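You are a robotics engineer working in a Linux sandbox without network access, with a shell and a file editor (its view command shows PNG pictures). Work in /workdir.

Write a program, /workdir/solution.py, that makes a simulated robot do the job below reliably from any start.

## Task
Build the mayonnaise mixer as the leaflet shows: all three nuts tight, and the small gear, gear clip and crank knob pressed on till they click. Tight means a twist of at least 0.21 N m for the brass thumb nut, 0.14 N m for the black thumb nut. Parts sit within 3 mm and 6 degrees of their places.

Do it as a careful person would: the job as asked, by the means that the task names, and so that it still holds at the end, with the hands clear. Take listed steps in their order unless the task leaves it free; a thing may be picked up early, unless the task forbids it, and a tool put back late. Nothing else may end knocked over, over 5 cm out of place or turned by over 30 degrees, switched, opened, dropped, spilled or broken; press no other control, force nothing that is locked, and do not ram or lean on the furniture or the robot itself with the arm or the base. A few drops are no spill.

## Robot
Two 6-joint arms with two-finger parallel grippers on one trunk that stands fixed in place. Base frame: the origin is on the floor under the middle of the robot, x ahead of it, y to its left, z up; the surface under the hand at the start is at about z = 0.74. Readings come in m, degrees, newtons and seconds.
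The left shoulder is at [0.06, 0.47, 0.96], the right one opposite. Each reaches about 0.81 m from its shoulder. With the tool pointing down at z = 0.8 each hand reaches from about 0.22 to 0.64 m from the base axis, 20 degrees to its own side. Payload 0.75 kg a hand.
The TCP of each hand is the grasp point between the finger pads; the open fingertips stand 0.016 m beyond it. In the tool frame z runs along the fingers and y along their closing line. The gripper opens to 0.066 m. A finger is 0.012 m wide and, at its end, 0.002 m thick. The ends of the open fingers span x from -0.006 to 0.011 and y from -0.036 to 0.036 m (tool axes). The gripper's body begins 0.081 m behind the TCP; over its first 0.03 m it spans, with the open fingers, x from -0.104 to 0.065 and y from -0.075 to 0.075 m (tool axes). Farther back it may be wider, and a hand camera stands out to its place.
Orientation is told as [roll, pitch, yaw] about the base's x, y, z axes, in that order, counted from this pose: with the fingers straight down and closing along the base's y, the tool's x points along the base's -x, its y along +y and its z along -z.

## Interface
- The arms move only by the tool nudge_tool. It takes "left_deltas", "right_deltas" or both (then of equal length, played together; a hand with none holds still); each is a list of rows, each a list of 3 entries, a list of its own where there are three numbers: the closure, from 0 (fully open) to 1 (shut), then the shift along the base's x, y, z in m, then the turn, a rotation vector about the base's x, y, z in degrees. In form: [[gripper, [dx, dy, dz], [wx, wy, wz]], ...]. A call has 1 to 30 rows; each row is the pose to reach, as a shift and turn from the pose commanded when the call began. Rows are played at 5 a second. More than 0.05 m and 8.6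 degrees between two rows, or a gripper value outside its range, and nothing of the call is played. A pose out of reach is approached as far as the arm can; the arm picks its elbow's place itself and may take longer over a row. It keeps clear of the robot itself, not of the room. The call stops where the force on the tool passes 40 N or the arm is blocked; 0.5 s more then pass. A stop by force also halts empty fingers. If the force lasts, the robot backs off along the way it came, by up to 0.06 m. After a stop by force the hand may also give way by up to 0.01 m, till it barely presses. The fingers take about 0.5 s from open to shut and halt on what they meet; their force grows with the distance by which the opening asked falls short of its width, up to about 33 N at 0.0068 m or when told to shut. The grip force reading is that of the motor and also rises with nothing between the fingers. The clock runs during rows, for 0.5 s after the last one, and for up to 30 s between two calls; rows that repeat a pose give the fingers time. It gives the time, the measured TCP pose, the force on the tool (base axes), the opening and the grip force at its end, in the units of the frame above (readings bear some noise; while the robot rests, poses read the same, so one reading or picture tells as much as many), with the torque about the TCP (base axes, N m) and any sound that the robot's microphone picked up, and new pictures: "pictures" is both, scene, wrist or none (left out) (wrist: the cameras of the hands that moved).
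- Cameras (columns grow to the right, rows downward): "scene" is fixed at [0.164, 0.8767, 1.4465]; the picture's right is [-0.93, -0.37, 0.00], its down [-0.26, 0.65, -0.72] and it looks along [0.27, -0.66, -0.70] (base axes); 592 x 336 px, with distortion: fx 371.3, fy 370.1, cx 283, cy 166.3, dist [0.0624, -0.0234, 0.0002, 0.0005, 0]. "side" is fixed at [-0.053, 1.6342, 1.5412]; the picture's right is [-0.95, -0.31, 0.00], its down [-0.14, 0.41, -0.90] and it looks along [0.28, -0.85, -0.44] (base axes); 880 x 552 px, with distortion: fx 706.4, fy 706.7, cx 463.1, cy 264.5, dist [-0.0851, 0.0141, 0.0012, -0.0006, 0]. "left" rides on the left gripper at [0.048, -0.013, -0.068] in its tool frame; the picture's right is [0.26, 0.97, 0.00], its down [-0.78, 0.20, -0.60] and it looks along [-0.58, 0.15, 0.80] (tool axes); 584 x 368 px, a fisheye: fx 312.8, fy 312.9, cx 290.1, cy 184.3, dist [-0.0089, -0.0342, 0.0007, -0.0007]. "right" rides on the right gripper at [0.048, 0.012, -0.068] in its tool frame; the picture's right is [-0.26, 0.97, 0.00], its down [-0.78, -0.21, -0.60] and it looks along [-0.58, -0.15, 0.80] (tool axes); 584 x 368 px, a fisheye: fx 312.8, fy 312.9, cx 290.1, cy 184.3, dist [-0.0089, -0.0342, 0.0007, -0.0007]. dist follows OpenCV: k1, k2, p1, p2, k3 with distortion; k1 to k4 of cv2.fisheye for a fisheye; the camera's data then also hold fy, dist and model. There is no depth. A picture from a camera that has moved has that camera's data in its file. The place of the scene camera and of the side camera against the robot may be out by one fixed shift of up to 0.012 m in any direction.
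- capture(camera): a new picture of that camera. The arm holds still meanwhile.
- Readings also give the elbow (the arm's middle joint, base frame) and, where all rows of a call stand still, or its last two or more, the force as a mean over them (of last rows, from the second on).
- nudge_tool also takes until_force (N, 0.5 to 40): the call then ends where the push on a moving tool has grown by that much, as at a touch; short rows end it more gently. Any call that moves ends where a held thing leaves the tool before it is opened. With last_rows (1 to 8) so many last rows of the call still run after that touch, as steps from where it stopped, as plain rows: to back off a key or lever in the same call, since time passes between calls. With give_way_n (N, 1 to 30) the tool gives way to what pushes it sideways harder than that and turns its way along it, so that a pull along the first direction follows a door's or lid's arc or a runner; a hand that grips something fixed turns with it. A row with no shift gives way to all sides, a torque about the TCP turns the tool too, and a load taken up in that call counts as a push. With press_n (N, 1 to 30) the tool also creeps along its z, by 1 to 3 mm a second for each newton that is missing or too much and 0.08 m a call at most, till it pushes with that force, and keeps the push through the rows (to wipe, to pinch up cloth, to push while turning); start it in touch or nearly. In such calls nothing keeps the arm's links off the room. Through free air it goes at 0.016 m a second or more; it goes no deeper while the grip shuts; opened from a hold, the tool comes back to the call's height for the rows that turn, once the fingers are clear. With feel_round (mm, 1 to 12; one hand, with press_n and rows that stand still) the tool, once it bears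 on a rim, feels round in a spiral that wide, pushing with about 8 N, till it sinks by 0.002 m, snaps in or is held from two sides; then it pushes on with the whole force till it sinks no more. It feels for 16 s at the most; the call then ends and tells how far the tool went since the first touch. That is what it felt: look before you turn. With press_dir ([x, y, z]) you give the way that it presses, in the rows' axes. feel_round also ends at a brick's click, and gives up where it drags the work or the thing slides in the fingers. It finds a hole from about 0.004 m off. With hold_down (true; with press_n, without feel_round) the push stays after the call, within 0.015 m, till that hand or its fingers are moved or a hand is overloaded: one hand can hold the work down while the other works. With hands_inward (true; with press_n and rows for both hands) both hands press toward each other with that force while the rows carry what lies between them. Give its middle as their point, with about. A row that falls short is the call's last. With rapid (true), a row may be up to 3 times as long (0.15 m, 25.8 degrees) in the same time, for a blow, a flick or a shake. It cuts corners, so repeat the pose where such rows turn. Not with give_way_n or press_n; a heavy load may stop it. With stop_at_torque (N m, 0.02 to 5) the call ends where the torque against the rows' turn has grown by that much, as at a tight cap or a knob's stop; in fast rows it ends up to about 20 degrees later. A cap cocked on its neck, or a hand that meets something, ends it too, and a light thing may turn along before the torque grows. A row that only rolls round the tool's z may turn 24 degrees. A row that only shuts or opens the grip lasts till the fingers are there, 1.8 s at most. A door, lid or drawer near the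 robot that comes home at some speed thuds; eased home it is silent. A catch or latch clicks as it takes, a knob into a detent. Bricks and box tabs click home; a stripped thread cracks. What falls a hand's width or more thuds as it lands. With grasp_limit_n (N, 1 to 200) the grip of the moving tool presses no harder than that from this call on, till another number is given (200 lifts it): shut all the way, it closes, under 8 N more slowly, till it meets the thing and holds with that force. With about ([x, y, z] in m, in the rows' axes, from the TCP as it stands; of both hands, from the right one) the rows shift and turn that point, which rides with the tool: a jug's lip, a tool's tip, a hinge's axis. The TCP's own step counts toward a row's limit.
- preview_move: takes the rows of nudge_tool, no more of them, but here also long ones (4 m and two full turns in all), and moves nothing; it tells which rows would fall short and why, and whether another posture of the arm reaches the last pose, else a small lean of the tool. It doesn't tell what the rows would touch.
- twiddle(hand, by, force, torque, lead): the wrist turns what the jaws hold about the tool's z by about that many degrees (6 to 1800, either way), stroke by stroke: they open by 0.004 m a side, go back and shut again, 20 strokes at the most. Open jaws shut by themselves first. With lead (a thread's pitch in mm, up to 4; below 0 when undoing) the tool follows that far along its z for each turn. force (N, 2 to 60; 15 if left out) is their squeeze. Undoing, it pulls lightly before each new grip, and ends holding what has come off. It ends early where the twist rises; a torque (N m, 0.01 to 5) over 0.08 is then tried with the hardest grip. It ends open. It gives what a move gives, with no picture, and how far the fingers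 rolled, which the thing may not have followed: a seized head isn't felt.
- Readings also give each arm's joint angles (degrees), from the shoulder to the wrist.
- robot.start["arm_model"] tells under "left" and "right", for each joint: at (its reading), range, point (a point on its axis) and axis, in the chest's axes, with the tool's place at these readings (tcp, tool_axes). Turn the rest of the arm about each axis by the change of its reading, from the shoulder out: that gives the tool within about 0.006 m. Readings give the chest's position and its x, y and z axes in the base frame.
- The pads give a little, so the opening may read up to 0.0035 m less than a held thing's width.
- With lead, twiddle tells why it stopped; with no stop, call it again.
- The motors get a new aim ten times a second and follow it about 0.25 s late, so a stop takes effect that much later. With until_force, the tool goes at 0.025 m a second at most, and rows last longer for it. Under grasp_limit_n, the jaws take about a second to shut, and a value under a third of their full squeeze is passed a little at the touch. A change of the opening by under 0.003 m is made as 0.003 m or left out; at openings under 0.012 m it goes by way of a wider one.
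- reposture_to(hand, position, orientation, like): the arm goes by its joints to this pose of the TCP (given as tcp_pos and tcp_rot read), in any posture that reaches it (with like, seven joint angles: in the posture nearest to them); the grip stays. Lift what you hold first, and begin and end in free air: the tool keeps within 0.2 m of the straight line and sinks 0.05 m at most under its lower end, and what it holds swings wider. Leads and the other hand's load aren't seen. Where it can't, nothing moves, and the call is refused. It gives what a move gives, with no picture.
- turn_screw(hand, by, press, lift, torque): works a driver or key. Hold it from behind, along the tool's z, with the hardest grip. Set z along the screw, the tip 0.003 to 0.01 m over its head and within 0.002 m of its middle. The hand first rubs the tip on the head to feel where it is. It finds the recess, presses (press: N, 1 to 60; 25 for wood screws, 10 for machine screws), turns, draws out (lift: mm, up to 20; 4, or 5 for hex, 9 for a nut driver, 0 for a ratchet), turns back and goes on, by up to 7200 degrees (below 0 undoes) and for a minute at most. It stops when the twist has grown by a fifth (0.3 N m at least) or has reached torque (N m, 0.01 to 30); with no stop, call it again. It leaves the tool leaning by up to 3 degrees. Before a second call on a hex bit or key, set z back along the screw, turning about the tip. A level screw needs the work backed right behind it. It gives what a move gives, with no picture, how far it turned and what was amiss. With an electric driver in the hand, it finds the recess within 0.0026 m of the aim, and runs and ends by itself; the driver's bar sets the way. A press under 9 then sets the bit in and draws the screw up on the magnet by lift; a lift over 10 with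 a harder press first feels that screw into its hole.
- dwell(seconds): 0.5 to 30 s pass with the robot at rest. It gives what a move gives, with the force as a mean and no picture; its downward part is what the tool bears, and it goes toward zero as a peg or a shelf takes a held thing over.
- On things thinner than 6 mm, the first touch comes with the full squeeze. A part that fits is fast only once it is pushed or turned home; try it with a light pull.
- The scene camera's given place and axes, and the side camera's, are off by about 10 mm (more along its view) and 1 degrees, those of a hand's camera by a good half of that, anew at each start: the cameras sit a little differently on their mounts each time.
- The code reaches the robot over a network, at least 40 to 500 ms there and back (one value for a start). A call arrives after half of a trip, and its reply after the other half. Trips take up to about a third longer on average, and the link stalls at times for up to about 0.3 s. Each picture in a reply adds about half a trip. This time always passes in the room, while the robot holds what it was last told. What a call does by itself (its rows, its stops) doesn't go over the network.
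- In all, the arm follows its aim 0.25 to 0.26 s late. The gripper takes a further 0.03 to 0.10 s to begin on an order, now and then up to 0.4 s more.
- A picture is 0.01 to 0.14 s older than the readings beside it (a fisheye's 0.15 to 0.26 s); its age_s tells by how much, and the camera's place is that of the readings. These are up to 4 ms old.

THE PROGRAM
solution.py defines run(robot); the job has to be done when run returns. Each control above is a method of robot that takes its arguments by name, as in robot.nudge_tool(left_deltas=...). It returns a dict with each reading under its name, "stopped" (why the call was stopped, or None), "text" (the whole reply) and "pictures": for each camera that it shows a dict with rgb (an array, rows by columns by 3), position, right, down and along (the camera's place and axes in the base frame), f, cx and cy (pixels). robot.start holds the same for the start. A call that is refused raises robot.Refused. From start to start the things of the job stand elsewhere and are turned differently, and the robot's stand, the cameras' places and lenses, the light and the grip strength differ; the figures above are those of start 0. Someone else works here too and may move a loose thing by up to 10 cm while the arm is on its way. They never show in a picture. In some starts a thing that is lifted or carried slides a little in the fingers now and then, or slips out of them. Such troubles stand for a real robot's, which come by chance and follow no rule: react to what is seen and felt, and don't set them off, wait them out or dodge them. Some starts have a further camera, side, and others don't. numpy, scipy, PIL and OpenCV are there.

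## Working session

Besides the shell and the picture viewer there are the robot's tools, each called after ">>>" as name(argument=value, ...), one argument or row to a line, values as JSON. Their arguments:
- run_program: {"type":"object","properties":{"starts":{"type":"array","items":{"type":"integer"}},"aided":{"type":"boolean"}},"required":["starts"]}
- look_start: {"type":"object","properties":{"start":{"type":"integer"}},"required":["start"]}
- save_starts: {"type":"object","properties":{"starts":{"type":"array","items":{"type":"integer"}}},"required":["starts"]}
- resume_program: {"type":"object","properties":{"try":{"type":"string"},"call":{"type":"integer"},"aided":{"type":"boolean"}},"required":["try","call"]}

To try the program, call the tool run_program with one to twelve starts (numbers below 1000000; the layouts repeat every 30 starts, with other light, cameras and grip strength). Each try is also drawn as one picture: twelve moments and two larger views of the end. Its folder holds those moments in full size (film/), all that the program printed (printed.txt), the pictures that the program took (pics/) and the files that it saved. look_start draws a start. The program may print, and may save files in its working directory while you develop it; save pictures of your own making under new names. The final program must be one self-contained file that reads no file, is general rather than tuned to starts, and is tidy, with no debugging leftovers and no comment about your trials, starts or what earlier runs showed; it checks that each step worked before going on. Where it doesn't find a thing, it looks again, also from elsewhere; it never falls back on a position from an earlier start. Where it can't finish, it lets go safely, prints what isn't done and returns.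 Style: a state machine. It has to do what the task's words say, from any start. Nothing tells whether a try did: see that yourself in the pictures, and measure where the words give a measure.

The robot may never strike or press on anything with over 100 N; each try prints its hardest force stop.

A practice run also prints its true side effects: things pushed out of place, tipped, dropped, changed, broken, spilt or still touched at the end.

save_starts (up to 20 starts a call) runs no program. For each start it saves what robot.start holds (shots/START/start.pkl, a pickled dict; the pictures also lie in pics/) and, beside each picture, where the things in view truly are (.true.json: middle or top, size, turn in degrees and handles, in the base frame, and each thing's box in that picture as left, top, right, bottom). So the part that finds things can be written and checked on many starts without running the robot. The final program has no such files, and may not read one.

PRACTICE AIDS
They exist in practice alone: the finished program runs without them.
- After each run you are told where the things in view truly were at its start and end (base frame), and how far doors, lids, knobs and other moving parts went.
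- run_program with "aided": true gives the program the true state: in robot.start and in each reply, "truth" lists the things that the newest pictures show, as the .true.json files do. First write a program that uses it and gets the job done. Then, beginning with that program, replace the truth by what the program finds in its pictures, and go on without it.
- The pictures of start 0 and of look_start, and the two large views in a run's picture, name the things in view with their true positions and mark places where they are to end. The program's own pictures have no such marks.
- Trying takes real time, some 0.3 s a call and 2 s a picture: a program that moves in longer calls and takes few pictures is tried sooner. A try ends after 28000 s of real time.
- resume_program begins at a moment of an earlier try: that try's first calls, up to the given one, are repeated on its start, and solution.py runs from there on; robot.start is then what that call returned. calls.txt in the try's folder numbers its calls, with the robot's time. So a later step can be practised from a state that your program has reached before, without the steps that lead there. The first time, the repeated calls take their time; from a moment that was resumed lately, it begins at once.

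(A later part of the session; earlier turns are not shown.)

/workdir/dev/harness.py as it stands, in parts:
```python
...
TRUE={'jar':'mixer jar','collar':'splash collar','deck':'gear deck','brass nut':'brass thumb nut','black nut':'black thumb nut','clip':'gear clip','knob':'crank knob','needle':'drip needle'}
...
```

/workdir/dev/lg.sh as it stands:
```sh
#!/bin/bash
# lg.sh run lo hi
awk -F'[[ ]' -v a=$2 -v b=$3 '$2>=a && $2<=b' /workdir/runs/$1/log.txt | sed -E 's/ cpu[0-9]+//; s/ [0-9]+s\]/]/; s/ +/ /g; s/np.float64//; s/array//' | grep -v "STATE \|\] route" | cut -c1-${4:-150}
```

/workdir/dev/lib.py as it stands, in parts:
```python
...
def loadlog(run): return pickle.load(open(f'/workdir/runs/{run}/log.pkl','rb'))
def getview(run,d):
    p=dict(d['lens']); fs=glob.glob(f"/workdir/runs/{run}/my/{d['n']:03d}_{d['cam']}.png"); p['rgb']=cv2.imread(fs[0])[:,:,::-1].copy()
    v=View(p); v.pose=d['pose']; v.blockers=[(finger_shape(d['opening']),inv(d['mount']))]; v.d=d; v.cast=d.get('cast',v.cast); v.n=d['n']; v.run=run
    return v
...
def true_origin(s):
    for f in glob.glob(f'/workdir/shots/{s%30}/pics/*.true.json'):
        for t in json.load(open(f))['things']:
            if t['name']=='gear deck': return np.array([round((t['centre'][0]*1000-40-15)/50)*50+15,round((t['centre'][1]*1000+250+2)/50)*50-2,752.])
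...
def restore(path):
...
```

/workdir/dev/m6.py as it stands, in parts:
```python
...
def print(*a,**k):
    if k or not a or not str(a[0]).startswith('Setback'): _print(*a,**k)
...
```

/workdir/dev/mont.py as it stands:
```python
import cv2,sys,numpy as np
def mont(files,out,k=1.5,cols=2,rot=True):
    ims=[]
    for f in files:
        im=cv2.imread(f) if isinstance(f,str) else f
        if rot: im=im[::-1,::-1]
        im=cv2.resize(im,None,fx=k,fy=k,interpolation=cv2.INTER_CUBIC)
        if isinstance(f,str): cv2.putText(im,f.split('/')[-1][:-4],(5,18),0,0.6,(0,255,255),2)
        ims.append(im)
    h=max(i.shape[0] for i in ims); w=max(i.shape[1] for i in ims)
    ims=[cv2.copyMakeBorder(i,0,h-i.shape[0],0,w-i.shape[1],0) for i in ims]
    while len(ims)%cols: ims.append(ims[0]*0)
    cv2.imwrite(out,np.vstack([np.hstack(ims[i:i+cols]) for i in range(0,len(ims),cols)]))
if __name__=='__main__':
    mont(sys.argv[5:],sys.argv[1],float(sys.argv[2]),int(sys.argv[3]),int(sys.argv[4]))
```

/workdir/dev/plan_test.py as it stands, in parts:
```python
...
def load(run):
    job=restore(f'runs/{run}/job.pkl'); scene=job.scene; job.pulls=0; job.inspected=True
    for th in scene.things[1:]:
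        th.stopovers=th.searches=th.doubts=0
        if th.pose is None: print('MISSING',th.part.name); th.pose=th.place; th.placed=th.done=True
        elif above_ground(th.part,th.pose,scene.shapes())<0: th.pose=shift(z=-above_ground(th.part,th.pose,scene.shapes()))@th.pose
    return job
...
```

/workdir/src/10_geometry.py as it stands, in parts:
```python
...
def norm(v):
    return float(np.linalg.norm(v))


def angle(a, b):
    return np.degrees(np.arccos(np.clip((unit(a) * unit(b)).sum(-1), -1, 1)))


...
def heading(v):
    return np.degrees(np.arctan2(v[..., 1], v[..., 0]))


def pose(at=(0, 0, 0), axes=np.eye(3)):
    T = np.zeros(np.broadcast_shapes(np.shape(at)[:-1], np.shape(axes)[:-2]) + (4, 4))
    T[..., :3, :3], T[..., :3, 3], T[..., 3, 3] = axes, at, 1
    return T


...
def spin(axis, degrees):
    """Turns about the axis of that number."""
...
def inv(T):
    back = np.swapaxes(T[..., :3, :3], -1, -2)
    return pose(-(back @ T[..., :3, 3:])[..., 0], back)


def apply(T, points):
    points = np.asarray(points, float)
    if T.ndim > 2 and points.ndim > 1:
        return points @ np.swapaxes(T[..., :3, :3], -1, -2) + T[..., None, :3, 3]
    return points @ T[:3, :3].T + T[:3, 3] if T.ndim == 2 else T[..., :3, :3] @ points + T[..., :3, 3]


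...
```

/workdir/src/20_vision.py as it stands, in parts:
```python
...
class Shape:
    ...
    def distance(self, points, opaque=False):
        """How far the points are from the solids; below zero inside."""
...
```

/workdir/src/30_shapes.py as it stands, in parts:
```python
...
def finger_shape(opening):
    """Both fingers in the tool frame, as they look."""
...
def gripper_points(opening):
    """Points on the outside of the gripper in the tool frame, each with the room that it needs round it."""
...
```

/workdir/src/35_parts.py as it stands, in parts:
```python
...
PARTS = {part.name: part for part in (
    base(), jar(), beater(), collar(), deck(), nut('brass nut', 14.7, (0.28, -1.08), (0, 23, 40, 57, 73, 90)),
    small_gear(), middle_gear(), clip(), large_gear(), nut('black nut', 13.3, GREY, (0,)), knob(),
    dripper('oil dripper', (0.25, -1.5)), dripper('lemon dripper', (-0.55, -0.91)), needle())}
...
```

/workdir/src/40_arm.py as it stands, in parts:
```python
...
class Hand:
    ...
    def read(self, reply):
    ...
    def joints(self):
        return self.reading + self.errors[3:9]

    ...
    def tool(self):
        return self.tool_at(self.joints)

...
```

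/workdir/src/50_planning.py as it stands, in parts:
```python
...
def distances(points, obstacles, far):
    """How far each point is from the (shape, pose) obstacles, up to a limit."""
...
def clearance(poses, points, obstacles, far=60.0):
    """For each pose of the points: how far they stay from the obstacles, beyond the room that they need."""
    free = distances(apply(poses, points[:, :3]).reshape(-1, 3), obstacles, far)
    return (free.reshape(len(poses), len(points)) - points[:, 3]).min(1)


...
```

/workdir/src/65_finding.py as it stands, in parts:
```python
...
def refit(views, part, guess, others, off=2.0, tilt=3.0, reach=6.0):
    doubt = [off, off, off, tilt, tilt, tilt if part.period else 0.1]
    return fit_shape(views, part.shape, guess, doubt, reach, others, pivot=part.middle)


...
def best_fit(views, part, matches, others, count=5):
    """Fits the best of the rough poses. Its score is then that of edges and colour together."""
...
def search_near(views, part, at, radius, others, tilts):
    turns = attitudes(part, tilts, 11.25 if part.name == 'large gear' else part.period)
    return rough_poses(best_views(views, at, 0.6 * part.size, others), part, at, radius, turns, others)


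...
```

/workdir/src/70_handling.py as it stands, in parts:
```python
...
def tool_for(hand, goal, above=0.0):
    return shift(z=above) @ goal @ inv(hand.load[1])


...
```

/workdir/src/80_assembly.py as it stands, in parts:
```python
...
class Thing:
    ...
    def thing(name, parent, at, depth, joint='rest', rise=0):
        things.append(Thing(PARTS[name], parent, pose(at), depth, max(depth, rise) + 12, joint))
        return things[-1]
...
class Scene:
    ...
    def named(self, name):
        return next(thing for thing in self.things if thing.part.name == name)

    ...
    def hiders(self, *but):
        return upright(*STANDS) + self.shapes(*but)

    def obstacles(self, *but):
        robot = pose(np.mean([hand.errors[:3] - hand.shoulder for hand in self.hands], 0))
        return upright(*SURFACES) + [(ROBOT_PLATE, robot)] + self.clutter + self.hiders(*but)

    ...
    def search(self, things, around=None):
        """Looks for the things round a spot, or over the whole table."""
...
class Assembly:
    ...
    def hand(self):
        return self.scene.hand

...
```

```bash
cd /workdir; export OMP_NUM_THREADS=1 OPENBLAS_NUM_THREADS=1; cat > dev/fit_stats.py <<'E'
exec(open('/workdir/dev/lib.py').read())
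import collections
R=[]
for f in sorted(glob.glob('runs/0*_start*/log.pkl')):
    run=f.split('/')[1]
    if int(run[:3]) not in eval(sys.argv[1]): continue
    O=true_origin(int(run.split('start')[1])); calls={c['n']:c for c in loadlog(run)['calls']}; L=open(f'runs/{run}/log.txt').read().split('\n')
    for i,l in enumerate(L):
        if 'STATE fit_part' in l:
            n=int(l[1:].split()[0]); name=l.split('fit_part ')[1]
            try: job=restore(f'runs/{run}/ck/{n}.pkl')[0]
            except Exception: continue
            ts=[t for t in calls.get(n,{'rep':{}})['rep'].get('truth',[]) if t['name']==TRUE.get(name,name)]
            if not ts or job.hand.load is None: continue
            T=job.hand.tool@job.hand.load[1]; t=min(ts,key=lambda t:norm(np.array(t['centre'])*1000-O-T[:3,3]))
            nxt=[m for m in L[i+1:i+14] if 'STATE' in m or 'SETBACK' in m][0]; ent=[m for m in L[i+1:i+8] if 'entering' in m]
            h=[m for m in L[i-6:i] if 'in hand' in m][-1].split('in hand ')[1].split()
            R.append(dict(run=run,n=n,name=name,lean=job.grip.lean,z=job.grip.touch[2],tilt=t['tilt'],ok='SETBACK' not in nxt,circles=len(ent)-1,first=job.thing.misfits==0,score=float(h[0]),count=int(h[1]),elbow=job.hand.joints[2]))
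pickle.dump(R,open('v/fitstats.pkl','wb'))
for name in PARTS:
    G=collections.defaultdict(list)
    for r in R:
        if r['name']==name and r['first']: G[(r['z'],np.digitize(r['lean'],[-56,-24,-5,5,24,56]))].append(r)
    if G: print(name)
    for k in sorted(G):
        g=G[k]; print('   z',k[0],'lean',min(r['lean'] for r in g),max(r['lean'] for r in g),'n',len(g),'fail',sum(not r['ok'] for r in g),'circ %.1f'%np.mean([r['circles'] for r in g]),'tilt %.1f max %d'%(np.mean([r['tilt'] for r in g]),max(r['tilt'] for r in g)),'count',int(np.mean([r['count'] for r in g])))
E
python3 dev/fit_stats.py "(26,30,31,35)"
```

```text
jar
   z 62.0 lean -36 -28 n 37 fail 0 circ 1.1 tilt 0.8 max 6 count 439
   z 62.0 lean -20 -10 n 11 fail 0 circ 0.8 tilt 0.5 max 1 count 456
beater
   z 70.0 lean -44 -28 n 27 fail 1 circ 0.6 tilt 0.5 max 2 count 460
   z 70.0 lean -20 -10 n 15 fail 0 circ 0.7 tilt 0.4 max 1 count 448
   z 70.0 lean 0 0 n 1 fail 0 circ 1.0 tilt 1.0 max 1 count 348
   z 70.0 lean 36 36 n 1 fail 0 circ 1.0 tilt 1.0 max 1 count 269
collar
   z 10.0 lean -44 -28 n 31 fail 0 circ 0.5 tilt 0.2 max 1 count 197
   z 10.0 lean -20 -10 n 14 fail 1 circ 0.8 tilt 1.6 max 10 count 182
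   z 10.0 lean 44 44 n 4 fail 0 circ 0.8 tilt 0.2 max 1 count 173
deck
   z 5.0 lean -28 -28 n 13 fail 0 circ 0.5 tilt 5.0 max 14 count 471
   z 5.0 lean -20 -10 n 17 fail 0 circ 0.6 tilt 0.5 max 3 count 517
   z 5.0 lean 0 0 n 16 fail 0 circ 0.6 tilt 0.4 max 4 count 469
   z 5.0 lean 20 20 n 7 fail 0 circ 0.4 tilt 0.6 max 1 count 361
   z 5.0 lean 28 44 n 4 fail 0 circ 0.5 tilt 0.8 max 1 count 381
brass nut
   z 10.5 lean -60 -60 n 2 fail 0 circ 2.0 tilt 2.5 max 4 count 165
   z 10.5 lean -52 -28 n 26 fail 0 circ 0.5 tilt 0.9 max 4 count 156
   z 10.5 lean -20 -10 n 33 fail 1 circ 0.8 tilt 1.0 max 3 count 142
   z 10.5 lean 0 0 n 23 fail 5 circ 1.0 tilt 1.7 max 4 count 149
   z 10.5 lean 10 20 n 4 fail 0 circ 0.2 tilt 2.2 max 4 count 126
   z 10.5 lean 28 44 n 9 fail 0 circ 0.3 tilt 1.4 max 3 count 120
   z 10.5 lean 76 76 n 2 fail 0 circ 0.0 tilt 1.0 max 1 count 145
small gear
   z 17.5 lean -36 -28 n 28 fail 0 circ 0.6 tilt 2.8 max 5 count 136
   z 17.5 lean -20 -10 n 21 fail 0 circ 0.3 tilt 2.5 max 6 count 124
   z 19.0 lean -76 -76 n 3 fail 0 circ 1.3 tilt 19.7 max 25 count 166
   z 19.0 lean 84 84 n 1 fail 0 circ 1.0 tilt 3.0 max 3 count 81
middle gear
   z 7.5 lean -44 -28 n 28 fail 0 circ 0.6 tilt 0.3 max 1 count 184
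   z 7.5 lean -20 -10 n 14 fail 0 circ 0.9 tilt 0.9 max 1 count 181
   z 7.5 lean 0 0 n 1 fail 0 circ 1.0 tilt 1.0 max 1 count 182
   z 7.5 lean 36 44 n 5 fail 0 circ 0.6 tilt 1.4 max 2 count 179
clip
   z 8.5 lean -52 -28 n 28 fail 0 circ 0.9 tilt 0.7 max 1 count 101
   z 8.5 lean -20 -10 n 16 fail 0 circ 0.8 tilt 0.8 max 2 count 102
   z 8.5 lean 0 0 n 1 fail 0 circ 1.0 tilt 0.0 max 0 count 128
   z 8.5 lean 28 28 n 1 fail 0 circ 0.0 tilt 1.0 max 1 count 98
large gear
   z 19.0 lean -52 -28 n 17 fail 0 circ 0.7 tilt 0.4 max 1 count 272
   z 19.0 lean -20 -20 n 2 fail 0 circ 0.5 tilt 0.0 max 0 count 251
   z 19.0 lean 0 0 n 3 fail 0 circ 0.7 tilt 0.3 max 1 count 328
   z 19.0 lean 28 44 n 23 fail 0 circ 0.5 tilt 0.6 max 3 count 316
black nut
   z 10.5 lean -52 -28 n 37 fail 3 circ 0.4 tilt 5.5 max 163 count 147
   z 10.5 lean -20 -20 n 5 fail 0 circ 0.0 tilt 1.0 max 1 count 130
   z 10.5 lean 36 36 n 1 fail 0 circ 0.0 tilt 2.0 max 2 count 100
   z 10.5 lean 76 76 n 1 fail 0 circ 3.0 tilt 1.0 max 1 count 129
knob
   z 21.0 lean 84 84 n 1 fail 0 circ 1.0 tilt 1.0 max 1 count 175
   z 42.0 lean -84 -60 n 7 fail 0 circ 0.6 tilt 1.7 max 3 count 143
   z 42.0 lean -52 -28 n 23 fail 0 circ 0.6 tilt 2.2 max 9 count 178
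   z 42.0 lean -20 -10 n 3 fail 0 circ 0.7 tilt 0.7 max 1 count 179
   z 42.0 lean 36 52 n 4 fail 1 circ 1.2 tilt 2.5 max 8 count 126
   z 42.0 lean 60 84 n 9 fail 0 circ 0.2 tilt 0.3 max 1 count 152
oil dripper
   z 26.0 lean 60 60 n 2 fail 0 circ 0.5 tilt 1.0 max 1 count 201
   z 42.0 lean -52 -28 n 26 fail 0 circ 1.0 tilt 0.5 max 1 count 207
   z 42.0 lean -20 -10 n 13 fail 0 circ 0.7 tilt 1.0 max 2 count 196
   z 42.0 lean 0 0 n 1 fail 0 circ 0.0 tilt 0.0 max 0 count 201
   z 42.0 lean 28 44 n 3 fail 1 circ 1.3 tilt 1.0 max 1 count 148
   z 42.0 lean 60 68 n 2 fail 0 circ 1.5 tilt 0.5 max 1 count 197
lemon dripper
   z 26.0 lean -76 -76 n 1 fail 0 circ 1.0 tilt 1.0 max 1 count 167
   z 42.0 lean -84 -76 n 3 fail 0 circ 1.3 tilt 0.3 max 1 count 157
   z 42.0 lean -52 -28 n 17 fail 0 circ 0.9 tilt 1.1 max 2 count 196
   z 42.0 lean -20 -10 n 4 fail 0 circ 0.5 tilt 0.5 max 1 count 198
   z 42.0 lean 0 0 n 1 fail 0 circ 0.0 tilt 0.0 max 0 count 195
   z 42.0 lean 28 52 n 18 fail 3 circ 0.9 tilt 1.5 max 6 count 156
   z 42.0 lean 60 84 n 3 fail 0 circ 1.3 tilt 1.3 max 2 count 194
needle
   z 53.0 lean -76 -60 n 4 fail 0 circ 0.2 tilt 9.0 max 27 count 154
   z 53.0 lean -52 -28 n 59 fail 0 circ 0.6 tilt 0.9 max 15 count 166
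   z 53.0 lean -20 -10 n 4 fail 0 circ 0.2 tilt 1.8 max 4 count 165
   z 53.0 lean 36 52 n 9 fail 0 circ 0.6 tilt 0.6 max 2 count 96
   z 53.0 lean 60 92 n 21 fail 0 circ 0.9 tilt 1.1 max 3 count 151
```

View /workdir/v/a.png

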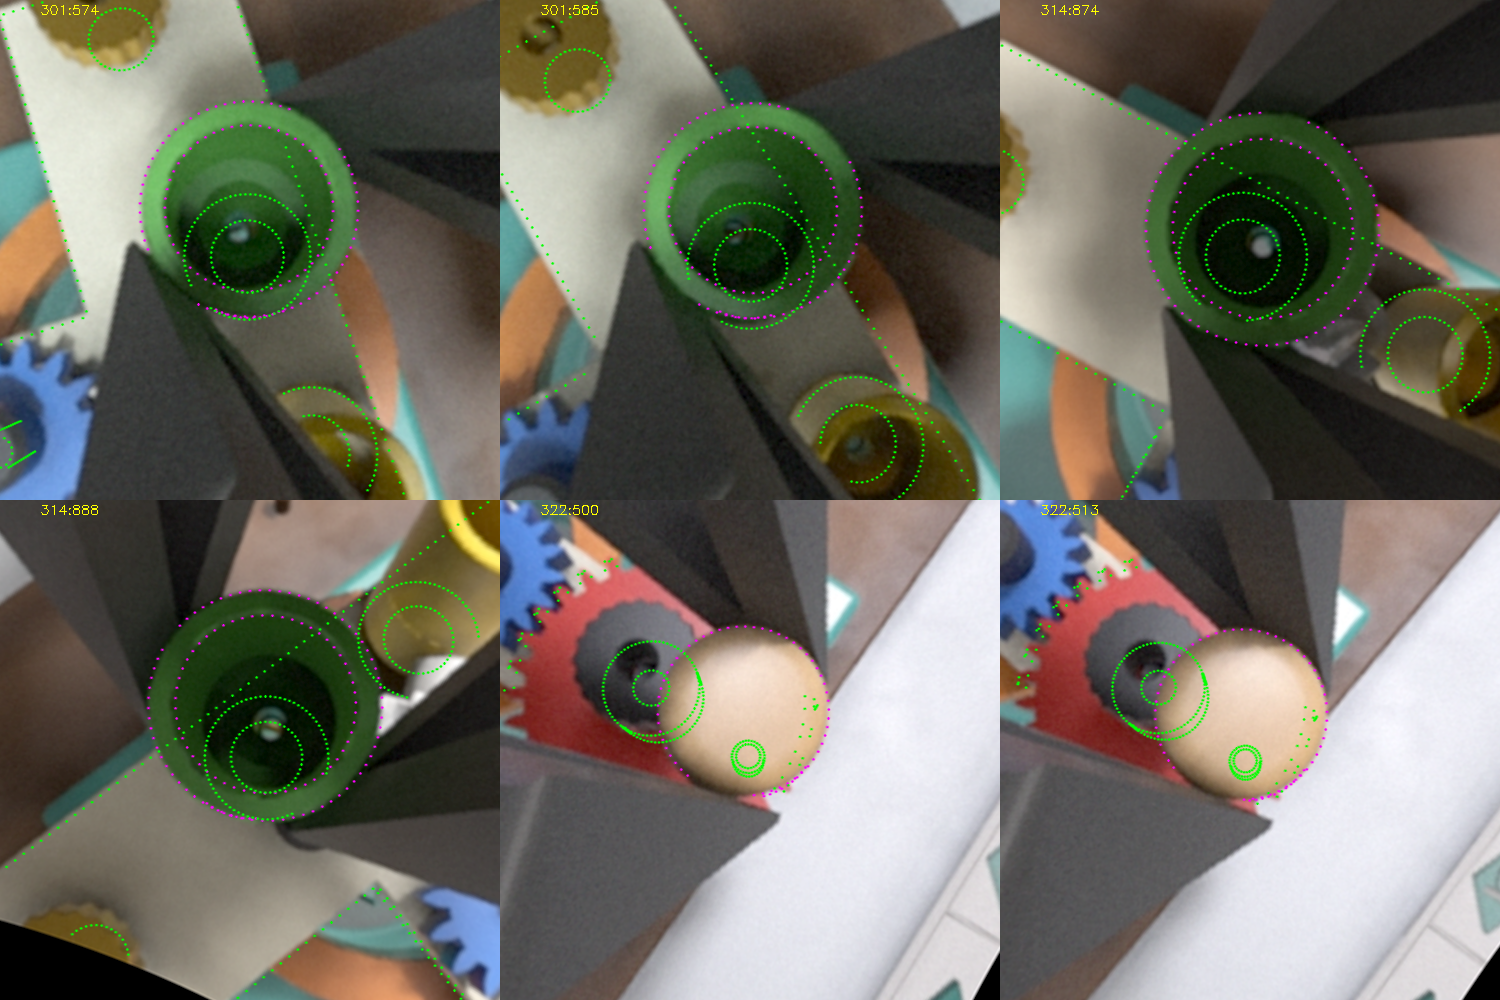

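```bash
cd /workdir; export OMP_NUM_THREADS=1 OPENBLAS_NUM_THREADS=1
python3 - <<'E'
exec(open('/workdir/dev/lib.py').read())
R=pickle.load(open('v/fitstats.pkl','rb'))
for r in R:
    if r['first'] and (not r['ok'] or r['tilt']>6): print(r['run'],r['n'],r['name'],r['lean'],'tilt',r['tilt'],'ok',r['ok'],r['score'],r['count'],round(r['elbow']))
job=restore('runs/035_start314/ck/874.pkl')[0]; h=job.hand; sc=job.scene; oil=sc.named('oil dripper')
print(oil.pose[:3,3], job.grip.lean, job.grip.opening, h.opening, heading(h.tool[:3,1]), heading(h.tool[:3,2]))
for up in (23,14,11,0):
    T=tool_for(h,job.goal,up); P=gripper_points(h.opening); d=distances(apply(T,P[:,:3]),[(oil.part.shape,oil.pose)],60)-P[:,3]; print(up,d.min(),P[d.argmin()], finger_shape(h.opening).distance(apply(inv(T)@oil.pose@spin(2,np.arange(0,360,5)),(14.9,0,53.6))).min(), clearance(T[None],gripper_points(job.grip.opening),sc.obstacles()))
for n in (877,880):
  c=[c for c in loadlog('035_start314')['calls'] if c['n']==n][0]['rep']; h.read(c); print(n,(h.tool@h.load[1])[:3,3], finger_shape(h.opening).distance(apply(inv(h.tool)@oil.pose@spin(2,np.arange(0,360,5)),(14.9,0,53.6))).min())
E
dev/lg.sh 035_start314 222 330 130 | grep -v "\] \(claim\|mixer\|seating\|crank\|press\|top\|drag\)"
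```

```text
026_start66 666 needle -52 tilt 15 ok True 0.58 163 12
026_start68 176 collar -10 tilt 0 ok False 0.81 168 67
026_start68 189 collar -10 tilt 10 ok True 0.84 171 67
026_start68 269 deck -28 tilt 10 ok True 0.73 568 55
026_start68 283 deck -28 tilt 10 ok True 0.44 513 66
026_start68 297 deck -28 tilt 13 ok True 0.62 62 74
026_start68 308 deck -28 tilt 12 ok True 0.39 191 80
026_start68 322 deck -28 tilt 14 ok True 0.33 273 83
026_start74 99 collar -20 tilt 8 ok True 0.87 226 61
026_start74 749 needle -76 tilt 27 ok True 0.48 164 78
026_start76 212 brass nut 0 tilt 4 ok False 0.45 159 70
026_start76 225 brass nut 0 tilt 2 ok False 0.48 151 68
026_start76 235 brass nut 0 tilt 4 ok False 0.51 140 68
026_start76 247 brass nut 0 tilt 1 ok False 0.47 139 73
026_start76 260 brass nut 0 tilt 1 ok False 0.49 138 74
030_start127 521 black nut -44 tilt 0 ok False 0.69 154 61
030_start77 597 knob -44 tilt 9 ok True 0.65 144 49
031_start147 542 oil dripper 28 tilt 1 ok False 0.58 131 66
031_start162 291 brass nut -10 tilt 0 ok False 0.48 148 61
031_start164 667 lemon dripper 28 tilt 6 ok False 0.54 132 57
035_start301 574 lemon dripper 36 tilt 5 ok False 0.61 126 52
035_start304 458 black nut -44 tilt 163 ok False 0.49 163 57
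035_start307 659 black nut -44 tilt 1 ok False 0.74 152 61
035_start314 76 beater -28 tilt 0 ok False 0.52 430 66
035_start314 284 small gear -76 tilt 9 ok True 0.57 165 74
035_start314 300 small gear -76 tilt 25 ok True 0.47 167 73
035_start314 313 small gear -76 tilt 25 ok True 0.43 167 75
035_start314 874 lemon dripper 28 tilt 2 ok False 0.37 123 62
035_start322 500 knob 36 tilt 8 ok False 0.71 63 43
[-27.85  22.82 106.7 ] 28 43.8 27.7 -164.49565298181767 -77.59657352075091
23 21.57332208129604 [ -9.33 -15.02  -7.     0.29] 22.549803435494987 [20.86]
14 15.008355881781243 [-12.   -16.35 -15.     0.62] 15.9874204850349 [13.45]
11 12.724577196659414 [-12.   -16.35 -15.     0.62] 13.79995950154819 [11.5]
0 4.9215578753942575 [-15.   -17.85 -24.     1.  ] 5.779269228763605 [4.82]
877 [-31.88 -25.47 121.86] 17.431030733129496
880 [-29.34 -24.82 120.29] 16.30770101034225
[222] spot small gear 0.54 322 [-1.63 -0.55 0.08] 118.52 -0.36
[222] SETBACK there is no way to take the small gear
[224] spot small gear 0.56 318 [-0.06 -0.49 1.56] 119.19 1.59
[224] plan left inf least 5.66 1.67 lean 0 [ 0. 0. 17.5] 32.8
[224] stopover 14.33 ('right', 84, ([-139., -387., 15.]), (90.0))
[225] last look 0.54 209 [-0.79 1.18 -0.3 -4.08 2.69 -0.28]
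[230] gripped 26.9 28.8 [ 0.57 -0.67 -0.78 0.07 -0.02 0.07] 33.0
[231] in hand 0.57 171 26.9 [ 0.1 0.36 0.07 0.1 0.31 -0.5 ]
[233] in hand 0.6 171 26.9 [-0.02 0.02 0.17 -0.26 0.27 -0.14]
[236] put down [ 0.36 0.42 0.94 0.34 0.19 -0.13]
[241] spot small gear 0.58 315 [-5.16 1.93 -1.09] 117.86 0.62
[241] plan left inf least 4.07 1.67 lean 0 [ 0. 0. 17.5] 32.8
[241] stopover 12.43 ('right', -84, ([-126., -376., 15.]), (90.0))
[243] last look 0.55 125 [-0.38 -0.54 0.84 1.48 0.93 -0.57]
[249] gripped 26.9 28.8 [ 0.59 1.5 0.79 -0.67 0.73 0.39] 33.1
[250] in hand 0.46 86 26.9 [ 1.03 0.56 0.19 -0.86 1.46 0.98]
[252] in hand 0.36 83 26.9 [-1.51 -0.22 2.41 -1.04 -0.05 -0.89]
[253] in hand 0.4 88 26.9 [-1.2 -0.11 1.94 -0.31 -0.81 0.26]
[255] put down [ 0.52 0.25 -0.82 0.15 -0.92 0.24]
[260] spot small gear 0.59 223 [ 5.23 1.41 -0.31] 114.75 -0.64
[260] plan left inf least 3.97 1.67 lean 0 [ 0. 0. 17.5] 32.8
[260] stopover 12.1 ('right', -76, ([-126., -376., 15.]), (90.0))
[261] last look 0.67 135 [ 0.86 0.17 -0.19 -0.44 -0.62 -0.49]
[265] gripped 26.9 28.8 [ 0.31 -0.74 1.47 1.2 0.35 0.81] 33.4
[266] in hand 0.59 89 26.9 [-0.09 0.33 1.72 1.34 1.19 0.06]
[268] in hand 0.42 90 26.9 [ 0.38 -0.18 -0.1 0.76 1.33 0.99]
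[271] put down [ 0.31 0.34 0.78 0.41 1.48 -0.33]
[276] spot small gear 0.63 230 [ 3.1 -4.72 -1.81] 115.38 -0.71
[276] plan right 11.32 least 3.82 1.67 lean -76 [ 0. 0. 19.] 30.8
[277] last look 0.69 199 [ 0.78 -1.22 1.91 0.29 -0.67 1.13]
[280] gripped 15.7 16.8 [-0.21 0.17 0.71 -0.01 0.04 -0.01] 33.0
[281] in hand 0.47 102 15.7 [-0.55 0.47 3.47 -0.26 -0.24 0.03]
[283] in hand 0.48 165 15.4 [-2.08 -0.99 3.69 0.02 -5.82 -0.09]
[284] in hand 0.57 165 15.4 [-0.21 -0.05 0.52 -0.21 -0.02 -0.1 ]
[284] parent 0.82 266 [-1.87 0.22 -0.26 0.17 -0.07 0.32]
[288] aimed [ 0.55 -0.89 19. 0.04 -0.03 -0.22]
[289] entering 0 2.8 [1.35 0.22]
[290] entering 2 2.07 [0.61 0.02]
[291] entering 3.5 -2.28 [-4.28 1.68]
[292] entering 5 -6.74 [-2.85 -1.18]
[296] SETBACK the small gear does not go home
[300] in hand 0.47 167 15.4 [-0.16 0.55 2.44 0.77 0.76 -3.03]
[300] parent 0.81 300 [-0.5 0.92 0.14 0.12 -0.24 0.36]
[302] aimed [-0.3 -0. 17.64 -0.51 0.28 -0.01]
[303] entering 0 -3.14 [-0.23 -0.71]
[304] entering 2 -8.08 [-1.22 -0.7 ]
[308] SETBACK the small gear does not go home
[312] in hand 0.4 162 15.4 [-1.18 0.13 2.64 -0.2 0.05 -1.43]
[313] in hand 0.43 167 15.4 [-0.6 -0.07 1.79 -0.24 0.08 0.07]
[313] parent 0.78 338 [-1.62 0.59 0.18 0.09 -0.22 0.35]
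[316] aimed [ 0.61 -0.13 19.46 -0.19 1.96 -0.13]
[317] entering 0 -4.62 [-0.23 0.69]
[329] CHECK small gear 0.13 455 [-3.16 0.68 -0.27] 1.48 TRUE [-20 3 130] z [107 153] tilt 115
[329] SETBACK the small gear is not in its place
```

```bash
cd /workdir; export OMP_NUM_THREADS=1 OPENBLAS_NUM_THREADS=1
for a in "314 411 556" "303 199 256" "302 211 270" "309 78 215" "307 79 165"; do set -- $a; echo == $1; dev/lg.sh 035_start$1 $2 $3 110 | grep -v "\] \(mixer\|seating\|crank\|press\|top\|SETBACK\|plan\)"| grep -v False; done
```

```text
== 314
[411] DROP clip [-26. -23. 180.] TRUE [-27 -22 125] z [118 132] tilt 0
[417] claim clip 0.46 [114.21 6.26 130.16] True
[419] spot clip 0.13 289 [-0.73 -1.95 5.62] 102.19 0.0
[421] spot clip 0.21 298 [ 0.09 0.41 -0.89] 92.71 0.0
[449] claim clip 0.47 [-144.31 288.33 9.35] True
[451] spot clip 0.4 296 [ 3.85 4.65 -6.43] 82.69 -6.28
[451] spot needle 0.36 408 [-0.75 -0.74 0.69] 81.77 -0.38
[451] spot lemon dripper 0.7 317 [ 1.89 4.33 -1.56] 0.28 -1.58
[451] stopover 13.49 ('left', -84, ([-152., 201., 8.]), (90.0))
[452] last look 0.11 192 [ 0.21 -2.08 -1.69 1.09 0.36 -0.48]
[454] spot clip 0.25 353 [ 0.13 -2.41 6.13] 86.14 0.16
[456] spot clip 0.37 292 [ 0.01 -2.82 4.61] 173.56 -1.08
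[456] spot needle 0.47 465 [ 1.66 -0.49 -3.04] 83.59 -1.98
[456] spot lemon dripper 0.78 306 [ 0.15 -1.7 -1.03] 0.55 -1.07
[456] stopover 40.51 ('left', -148, ([-150., 199., 12.]), (108.0))
[457] last look 0.37 127 [-0.07 -1.49 0.3 2.61 3.97 0.38]
[461] gripped 17.4 17 [ 0.93 1.73 0.67 0.2 -0.07 0.11] 32.4
[462] in hand 0.36 106 17.4 [-0.31 0.59 -0.08 -0.56 0. -0.78]
[464] in hand 0.24 105 17.0 [-1.25 -0.74 -0.63 -0.02 -3.22 -0.02]
[467] put down [ 0.37 -0. 1.1 -1.17 0.54 0.1 ]
[472] spot clip 0.31 375 [-1.74 0.45 -9.79] 84.78 -7.71
[474] spot clip 0.26 365 [-0.06 -2.02 -6.83] 4.71 -2.38
[478] claim clip 0.32 [-154.62 194.31 9.29] True
[480] spot clip 0.19 356 [-0.87 -0.99 0.83] 116.26 -0.06
[482] spot clip 0.25 343 [ 1.02 0.53 -3.01] 12.54 -1.34
[510] claim clip 0.46 [111.44 44.89 125.12] True
[513] spot clip 0.07 172 [ 8.9 -9.06 -116.26] 94.52 -0.07
[515] spot clip 0.21 353 [ 1.81 -2.41 -1.32] 65.23 0.0
[519] claim clip 0.43 [-52.2 7.38 117.51] True
[521] spot clip 0.01 331 [11.95 13.81 9.42] 91.12 0.0
[523] spot clip 0.07 260 [-0.15 0.49 -4.58] 159.89 0.0
[551] claim clip 0.36 [ 58.74 -100.43 30.64] True
[554] spot clip 0.0 340 [ 1.52 1.02 -3.04] 116.4 0.0
[556] spot clip 0.0 289 [ 1.55 -5.7 2.86] 126.7 0.0
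[556] SKIPPED clip TRUE [-27 -22 125] z [118 132] tilt 0
== 303
[199] DROP small gear [ 21. -88. 163.] TRUE [146 -45 0] z [-23 23] tilt 118
[204] claim small gear 0.47 [ 33.11 -23.14 126.43] True
[206] spot small gear 0.5 346 [9.15 1.61 4.42] 103.44 0.0
[208] last look 0.16 204 [-1.98 1.99 -0.17 -1. 3.43 0.18]
[210] spot small gear 0.46 346 [ 0.72 -10.24 4.06] 127.84 0.0
[211] last look 0.09 216 [-0.37 1.24 -0.51 0.32 0.85 0.19]
[214] spot small gear 0.26 267 [ 9.13 -14.55 -1.69] 124.81 0.0
[216] spot small gear 0.71 431 [10.53 7.72 -2.25] 104.87 0.0
[217] last look 0.09 210 [ 0.41 -1.85 -3.08 0.29 0.27 -0.43]
[219] spot small gear 0.45 303 [3.03 0.53 1.05] 103.88 0.0
[220] last look 0.16 210 [ 0.77 -0.51 -1.94 1.32 -0.24 -0.21]
[250] claim small gear 0.41 [ 88.5 -97.12 126.56] True
[253] spot small gear 0.29 332 [-1.61 -7.69 5.73] 125.58 0.0
[255] spot small gear 0.31 338 [-2.77 -2.82 2.63] 124.25 0.0
[255] SKIPPED small gear TRUE [146 -45 0] z [-23 23] tilt 118
== 302
[211] DROP small gear [ 68. -84. 160.] TRUE [ 96 -31 30] z [ 9 51] tilt 115
[216] claim small gear 0.63 [-85.95 -11.97 130.22] True
[218] spot small gear 0.03 224 [-1.33 -1.02 0.39] 120.79 0.0
[220] spot small gear 0.43 454 [ 7.37 11.73 1.8 ] 46.07 0.0
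[221] last look 0.11 211 [-1.54 0.04 0.49 -0.02 -1.41 1. ]
[223] spot small gear 0.13 230 [ 5.76 -7.6 -114.4 ] 87.0 2.27
[225] spot small gear 0.15 339 [ 2.07 -16.35 2.29] 88.44 0.0
[253] claim small gear 0.6 [125.01 9.81 13.08] True
[255] spot small gear 0.28 143 [-3.77 -0.87 -0.61] 128.96 -1.72
[257] spot small gear 0.48 281 [ 3.13 2.82 -1.26] 108.89 -0.17
[259] spot small gear 0.48 350 [ 1.66 7.63 -0.83] 103.36 0.16
[264] claim small gear 0.57 [113.22 1.96 133.55] True
[266] spot small gear 1.0 15 [ -15.74 3.22 -118.63] 89.87 -0.05
[268] spot small gear 0.03 220 [ 12.41 -16.35 23.63] 85.65 0.0
[270] spot small gear 0.22 126 [ -9.74 -15.49 20.33] 96.93 0.0
[270] SKIPPED small gear TRUE [ 96 -31 30] z [ 9 51] tilt 115
== 309
[78] DROP beater [-30. 60. 153.] TRUE [-26 74 121] z [ 52 189] tilt 33
[84] claim beater 0.48 [ 86.3 223.84 57.34] True
[86] spot beater 0.03 1062 [1.66 1.25 0.14] 11.04 -0.32
[88] spot beater 0.1 1197 [ 8.25 13.7 -23.73] 81.54 -6.73
[116] claim beater 0.28 [-152.22 -226.58 32.86] True
[118] spot beater 0.16 1101 [ 0.82 5.57 -9.3 ] 112.3 -3.68
[120] spot beater 0.19 1199 [-4.79 14.83 -1.06] 101.8 0.73
[124] claim beater 0.27 [-72.56 -53.8 57.24] True
[126] spot beater 0.2 1116 [ -1.69 17.5 -26.42] 99.48 -0.36
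[128] spot beater 0.15 1208 [ 3.77 10.14 -13.62] 110.58 0.0
[156] claim beater 0.28 [ 30.08 -120.77 32.22] True
[159] spot beater 0.26 1178 [-0.37 3.41 2.96] 90.33 1.73
[161] spot beater 0.16 956 [-12.32 -8.16 2.13] 89.77 1.26
[165] claim beater 0.4 [-27.1 46.8 48.49] True
[167] spot beater 0.13 1179 [12.17 5.99 26.53] 8.36 0.0
[169] spot beater 0.18 1141 [13.19 15.31 27.76] 9.57 0.0
[197] claim beater 0.27 [-32.28 70.62 73.84] True
[200] spot beater 0.12 595 [14.49 14.59 1.74] 3.31 0.0
[202] spot beater 0.16 608 [15.22 12.65 2.11] 2.72 0.0
[207] claim beater 0.44 [-108.21 126.25 27.18] True
[209] spot beater 0.39 1264 [ 0.4 0.2 -2.3] 113.5 -2.25
[209] spot clip 0.37 332 [-2.03 0.59 1.77] 16.03 -0.35
[209] spot knob 0.53 258 [-1.09 -6. 8.31] 6.31 1.81
[209] stopover 6.9 ('right', 68, ([-119., -308., 0.]), (0.0))
[211] last look 0.57 467 [ 0.38 -0.17 -2.25 -0.22 -0.47 -0.44]
== 307
[79] DROP beater [ -5. 26. 147.] TRUE [ 5 -9 74] z [ 18 129] tilt 61
[85] claim beater 0.52 [151.47 90.96 21.69] True
[88] spot beater 0.2 1193 [ 6.76 -2.39 -7.16] 113.97 -0.36
[90] spot beater 0.2 1244 [-10.9 -5.61 10.47] 84.76 0.82
[118] claim beater 0.35 [ 155.01 -168.25 15.49] True
[120] spot beater 0.22 1251 [-12.16 13.84 4.93] 87.35 -3.3
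[122] spot beater 0.28 1208 [ 3.04 4.64 -2.49] 113.16 -1.99
[126] claim beater 0.32 [109.59 -54.78 38.96] True
[128] spot beater 0.36 1191 [ 8.61 -1.52 15.15] 89.85 0.0
[129] last look 0.15 424 [ 1.01 -0.05 -0.39 -0.86 0.06 1.88]
[131] spot beater 0.31 995 [ -2.19 4.94 -21.12] 90.99 -0.35
[133] spot beater 0.35 1133 [ 3.49 3.53 19.09] 89.88 0.0
[134] last look 0.25 500 [ 0.66 -0.26 -0.82 0.32 0.45 0.3 ]
[163] claim beater 0.36 [-25.79 29.47 46.79] True
[165] spot beater 0.27 1197 [ 1.41 0.09 -0.58] 117.46 0.0
[165] spot knob 0.54 248 [-0.66 1.26 -2.77] 85.74 -2.34
[165] SKIPPED beater TRUE [ 5 -9 74] z [ 18 129] tilt 61
```

```bash
cd /workdir; export OMP_NUM_THREADS=1 OPENBLAS_NUM_THREADS=1; cp -r src old/src_j2; cat > dev/see_test.py <<'E'
"""see_test.py kind(search|spot|last|held) tag runs... : replays the looking of logged states; result in v/see/kind_tag_run.pkl"""
exec(open('/workdir/dev/lib.py').read())
from multiprocessing import Pool
VERBOSE=False
kind,tag=sys.argv[1:3]; os.makedirs('v/see',exist_ok=True)
ONLY=os.environ.get('ONLY')
STATE=dict(search='search_part',spot='look_at_part',last='take_part',held='fit_part')[kind]
def one(run):
    log=loadlog(run); O=true_origin(int(run.split('start')[1])); calls={c['n']:c for c in log['calls']}; views={(d['n'],d['cam']):d for d in log['views']}
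    S=[(int(l[1:].split()[0]),l.split('STATE ')[1].split()[0]) for l in open(f'runs/{run}/log.txt') if 'STATE ' in l]; out=[]
    for i,(n,st) in enumerate(S):
        if st!=STATE or i+1==len(S) or S[i+1][0]==n: continue
        job,state=restore(f'runs/{run}/ck/{n}.pkl'); sc=job.scene; th=job.thing; part=th.part
        if state!=STATE or ONLY and part.name not in ONLY: continue
        ds=[d for (m,_),d in views.items() if (n<m<=S[i+1][0] if kind!='held' else m==n)]
        if not ds: continue
        m=max(d['n'] for d in ds[:(1 if kind=='last' else 2 if kind=='spot' else 99)])
        ts=[]
        for k in range(m,0,-1):
            ts=[t for t in calls.get(k,{'rep':{}})['rep'].get('truth',[]) if t['name']==TRUE.get(part.name,part.name)]
            if ts: break
        ts=[(np.array(t['centre'])*1000-O,t['tilt']) for t in ts]
        V=lambda ds:[getview(run,d) for d in ds]
        t0=time.process_time(); score=0
        if kind=='search':
            vs=V(ds); sc.look_over=lambda *a:vs; sc.look_at=lambda *a,**k:[]; th.searches+=1
            sc.search([th],th.missed_at[-1] if len(vs)<8 and th.missed_at else None); T=th.pose
        elif kind=='spot':
            vs=V(ds[:2]); others=sc.hiders(th)
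            fit=best_fit(vs,part,[(1.0,th.pose)]+search_near(vs,part,th.middle,14,others,th.tilts),others); T,score=fit.pose,fit.score
        elif kind=='last':
            fit=refit(V(ds[:1]),part,th.pose,sc.hiders(th),1.5,1.5); T,score=fit.pose,fit.score
        mid=None if T is None else apply(T,(part.shape.skin.min(0)+part.shape.skin.max(0))/2)
        c,tilt=min(ts,key=lambda t:norm(t[0]-(mid if mid is not None else 0))) if ts else (np.full(3,999.),0)
        out.append(dict(run=run,n=n,name=part.name,fell=th.fell,score=score,mid=mid,tilt=None if T is None else float(angle(T[:3,2],Z)),true=c,ttilt=tilt,views=len(ds),around=th.missed_at[-1] if th.missed_at else None,cpu=time.process_time()-t0))
    pickle.dump(out,open(f'v/see/{kind}_{tag}_{run}.pkl','wb'))
with Pool(2) as p: p.map(one,[r.split('/')[-1] for r in sys.argv[3:]],1)
E
cat > dev/see_sum.py <<'E'
import sys,glob,pickle,numpy as np,collections
kind=sys.argv[1]; tags=sys.argv[2:]
D={t:{(r['run'],r['n']):r for f in glob.glob(f'/workdir/v/see/{kind}_{t}_*.pkl') for r in pickle.load(open(f,'rb'))} for t in tags}
keys=sorted(set.intersection(*[set(d) for d in D.values()]))
def right(r): return r['mid'] is not None and np.linalg.norm(r['mid']-r['true'])<(11 if kind=='search' else 7.5) and (kind=='search' or abs(r['tilt']-r['ttilt'])<14)
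def lab(r): return ('R' if right(r) else '-' if r['mid'] is None else 'w')+('' if kind=='search' else '%.2f'%r['score'])
for t in tags:
    print('==',t,len(keys),'cpu',round(sum(D[t][k]['cpu'] for k in keys)))
    G=collections.defaultdict(list)
    for k in keys: G[D[t][k]['name']].append(D[t][k])
    for n,g in G.items():
        if kind=='search': print('  ',n,collections.Counter(map(lab,g)))
        else:
            a=[r['score'] for r in g if right(r)] or [0]; b=[r['score'] for r in g if not right(r)]
            print('   %-14s right %3d  min/10/50: %s | wrong %2d, >.33: %2d'%(n,len(a),np.percentile(a,[0,10,50]).round(2),len(b),sum(x>.33 for x in b)))
for k in keys:
    rs=[D[t][k] for t in tags]
    if (not all(map(right,rs))) if kind=='search' else any((right(r) and r['score']<.36) or (not right(r) and r['score']>.3) for r in rs):
        r=rs[-1]; print(k[0][-3:],k[1],r['name'],*map(lab,rs),'v',r['views'],'true',r['true'].round().astype(int),r['ttilt'],'got',None if r['mid'] is None else r['mid'].round().astype(int),r['tilt'] and round(r['tilt']))
E
(time ONLY="small gear,clip,black nut,needle,brass nut" python3 dev/see_test.py search a runs/035_*) 2>&1 | tail -5; python3 dev/see_sum.py search a
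```

```text
Still running in the background as job /tmp/bash_jobs.1000/e9559514461e (pid 18507).
```

```bash
cd /workdir; cat /tmp/bash_jobs.1000/e9559514461e/rc /tmp/bash_jobs.1000/e9559514461e/stdout 2>&1 | tail -80; ls v/see
```

```text
0

real	13m48.228s
user	23m12.187s
sys	0m4.064s
== a 101 cpu 1394
   brass nut Counter({'R': 18})
   small gear Counter({'w': 9, 'R': 8})
   black nut Counter({'w': 20, 'R': 10, '-': 1})
   needle Counter({'w': 13, 'R': 10, '-': 1})
   clip Counter({'w': 6, 'R': 5})
300 441 black nut w v 27 true [-104 -121    7] 180 got [ 79  70 131] 90
301 383 black nut w v 4 true [-124 -417    2] 90 got [-108 -402    7] 103
302 212 small gear w v 4 true [ 96 -31  30] 115 got [-84 -12 129] 123
302 225 small gear w v 27 true [ 96 -31  30] 115 got [123  10  12] 118
302 259 small gear w v 4 true [ 96 -31  30] 115 got [116   2 134] 90
302 404 black nut w v 4 true [ 23  36 107] 0 got [ 95 -32  30] 6
302 414 black nut w v 27 true [ 23  36 107] 0 got [116  -1  13] 66
302 446 black nut w v 4 true [ 23  36 107] 0 got [ 185 -160    1] 86
303 200 small gear w v 4 true [146 -45   0] 118 got [ 33 -26 126] 101
303 222 small gear w v 27 true [146 -45   0] 118 got [ 86 -97 125] 125
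303 537 needle w v 4 true [91 26 48] 180 got [-44  10  29] 68
304 408 black nut w v 4 true [-117   82   14] 90 got [-66  84  31] 93
304 492 black nut w v 4 true [296 333   2] 90 got [65 -8 29] 80
304 502 black nut w v 27 true [296 333   2] 90 got [-221 -260   -2] 126
304 755 needle w v 4 true [-55  26 147] 3 got [ 253 -213   18] 8
304 802 needle w v 4 true [-142   43    6] 83 got [-122   36    6] 82
305 567 needle w v 4 true [281 575  -6] 83 got [275 572  14] 137
306 420 black nut w v 4 true [ 157 -655 -745] 0 got [ 13  40 138] 96
306 435 black nut w v 27 true [ 157 -655 -745] 0 got [-52  28 129] 134
306 467 black nut w v 4 true [ 157 -655 -745] 0 got [-48  51 131] 103
306 593 needle w v 4 true [-29  27 147] 3 got [159 -95  -3] 77
307 480 small gear w v 4 true [ -3   8 130] 4 got [ 13 138  16] 84
307 491 small gear w v 27 true [ -3   8 130] 4 got [ 175 -215    3] 94
307 699 black nut w v 4 true [ 147 -151    2] 90 got [  0   2 127] 57
307 849 needle w v 4 true [-68 328   6] 83 got [-47 303   6] 83
307 893 needle w v 4 true [-87 235   6] 83 got [-68 212   6] 83
307 927 needle w v 4 true [-47  54 149] 6 got [-46  17  28] 72
307 936 needle w v 27 true [186 377  -6] 83 got [206 349  -6] 82
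309 655 needle - v 4 true [-87 268   6] 83 got None None
314 335 small gear w v 4 true [-20   3 130] 115 got [ 48  45 126] 123
314 343 small gear w v 27 true [-20   3 130] 115 got [115 -97 135] 94
314 412 clip w v 4 true [-27 -22 125] 0 got [114   5 130] 101
314 421 clip w v 27 true [-27 -22 125] 0 got [-144  289    8] 165
314 474 clip w v 4 true [-27 -22 125] 0 got [-155  194    8] 164
314 482 clip w v 27 true [-27 -22 125] 0 got [112  45 125] 79
314 515 clip w v 4 true [-27 -22 125] 0 got [-52   7 117] 177
314 523 clip w v 27 true [-27 -22 125] 0 got [  59 -101   30] 109
314 641 black nut w v 4 true [-179   64    1] 90 got [-38  79 135] 90
314 651 black nut w v 27 true [-179   64    1] 90 got [ 43 -99  33] 115
314 683 black nut w v 4 true [-179   64    1] 90 got [ 67 -42 130] 90
314 694 black nut w v 27 true [-179   64    1] 90 got [-223 -198    1] 90
314 727 black nut - v 4 true [-179   64    1] 90 got None None
314 983 needle w v 4 true [-145  174    6] 83 got [-151   58   10] 75
318 629 black nut w v 4 true [-111  -60    7] 180 got [-46  70 142] 100
318 639 black nut w v 27 true [-111  -60    7] 180 got [-89 -71   8] 179
318 686 black nut w v 4 true [-122 -308    7] 0 got [-205 -164    2] 100
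318 702 black nut w v 27 true [-122 -308    7] 0 got [-106 -320    8] 0.0
318 885 needle w v 4 true [-169   88    6] 83 got [-218   74    0] 69
318 893 needle w v 27 true [-169   88    6] 83 got [-143   76    6] 82
318 956 needle w v 4 true [-38 289   6] 83 got [ -6 274   6] 85
search_a_035_start300.pkl
search_a_035_start301.pkl
search_a_035_start302.pkl
search_a_035_start303.pkl
search_a_035_start304.pkl
search_a_035_start305.pkl
search_a_035_start306.pkl
search_a_035_start307.pkl
search_a_035_start309.pkl
search_a_035_start314.pkl
search_a_035_start318.pkl
search_a_035_start322.pkl
```

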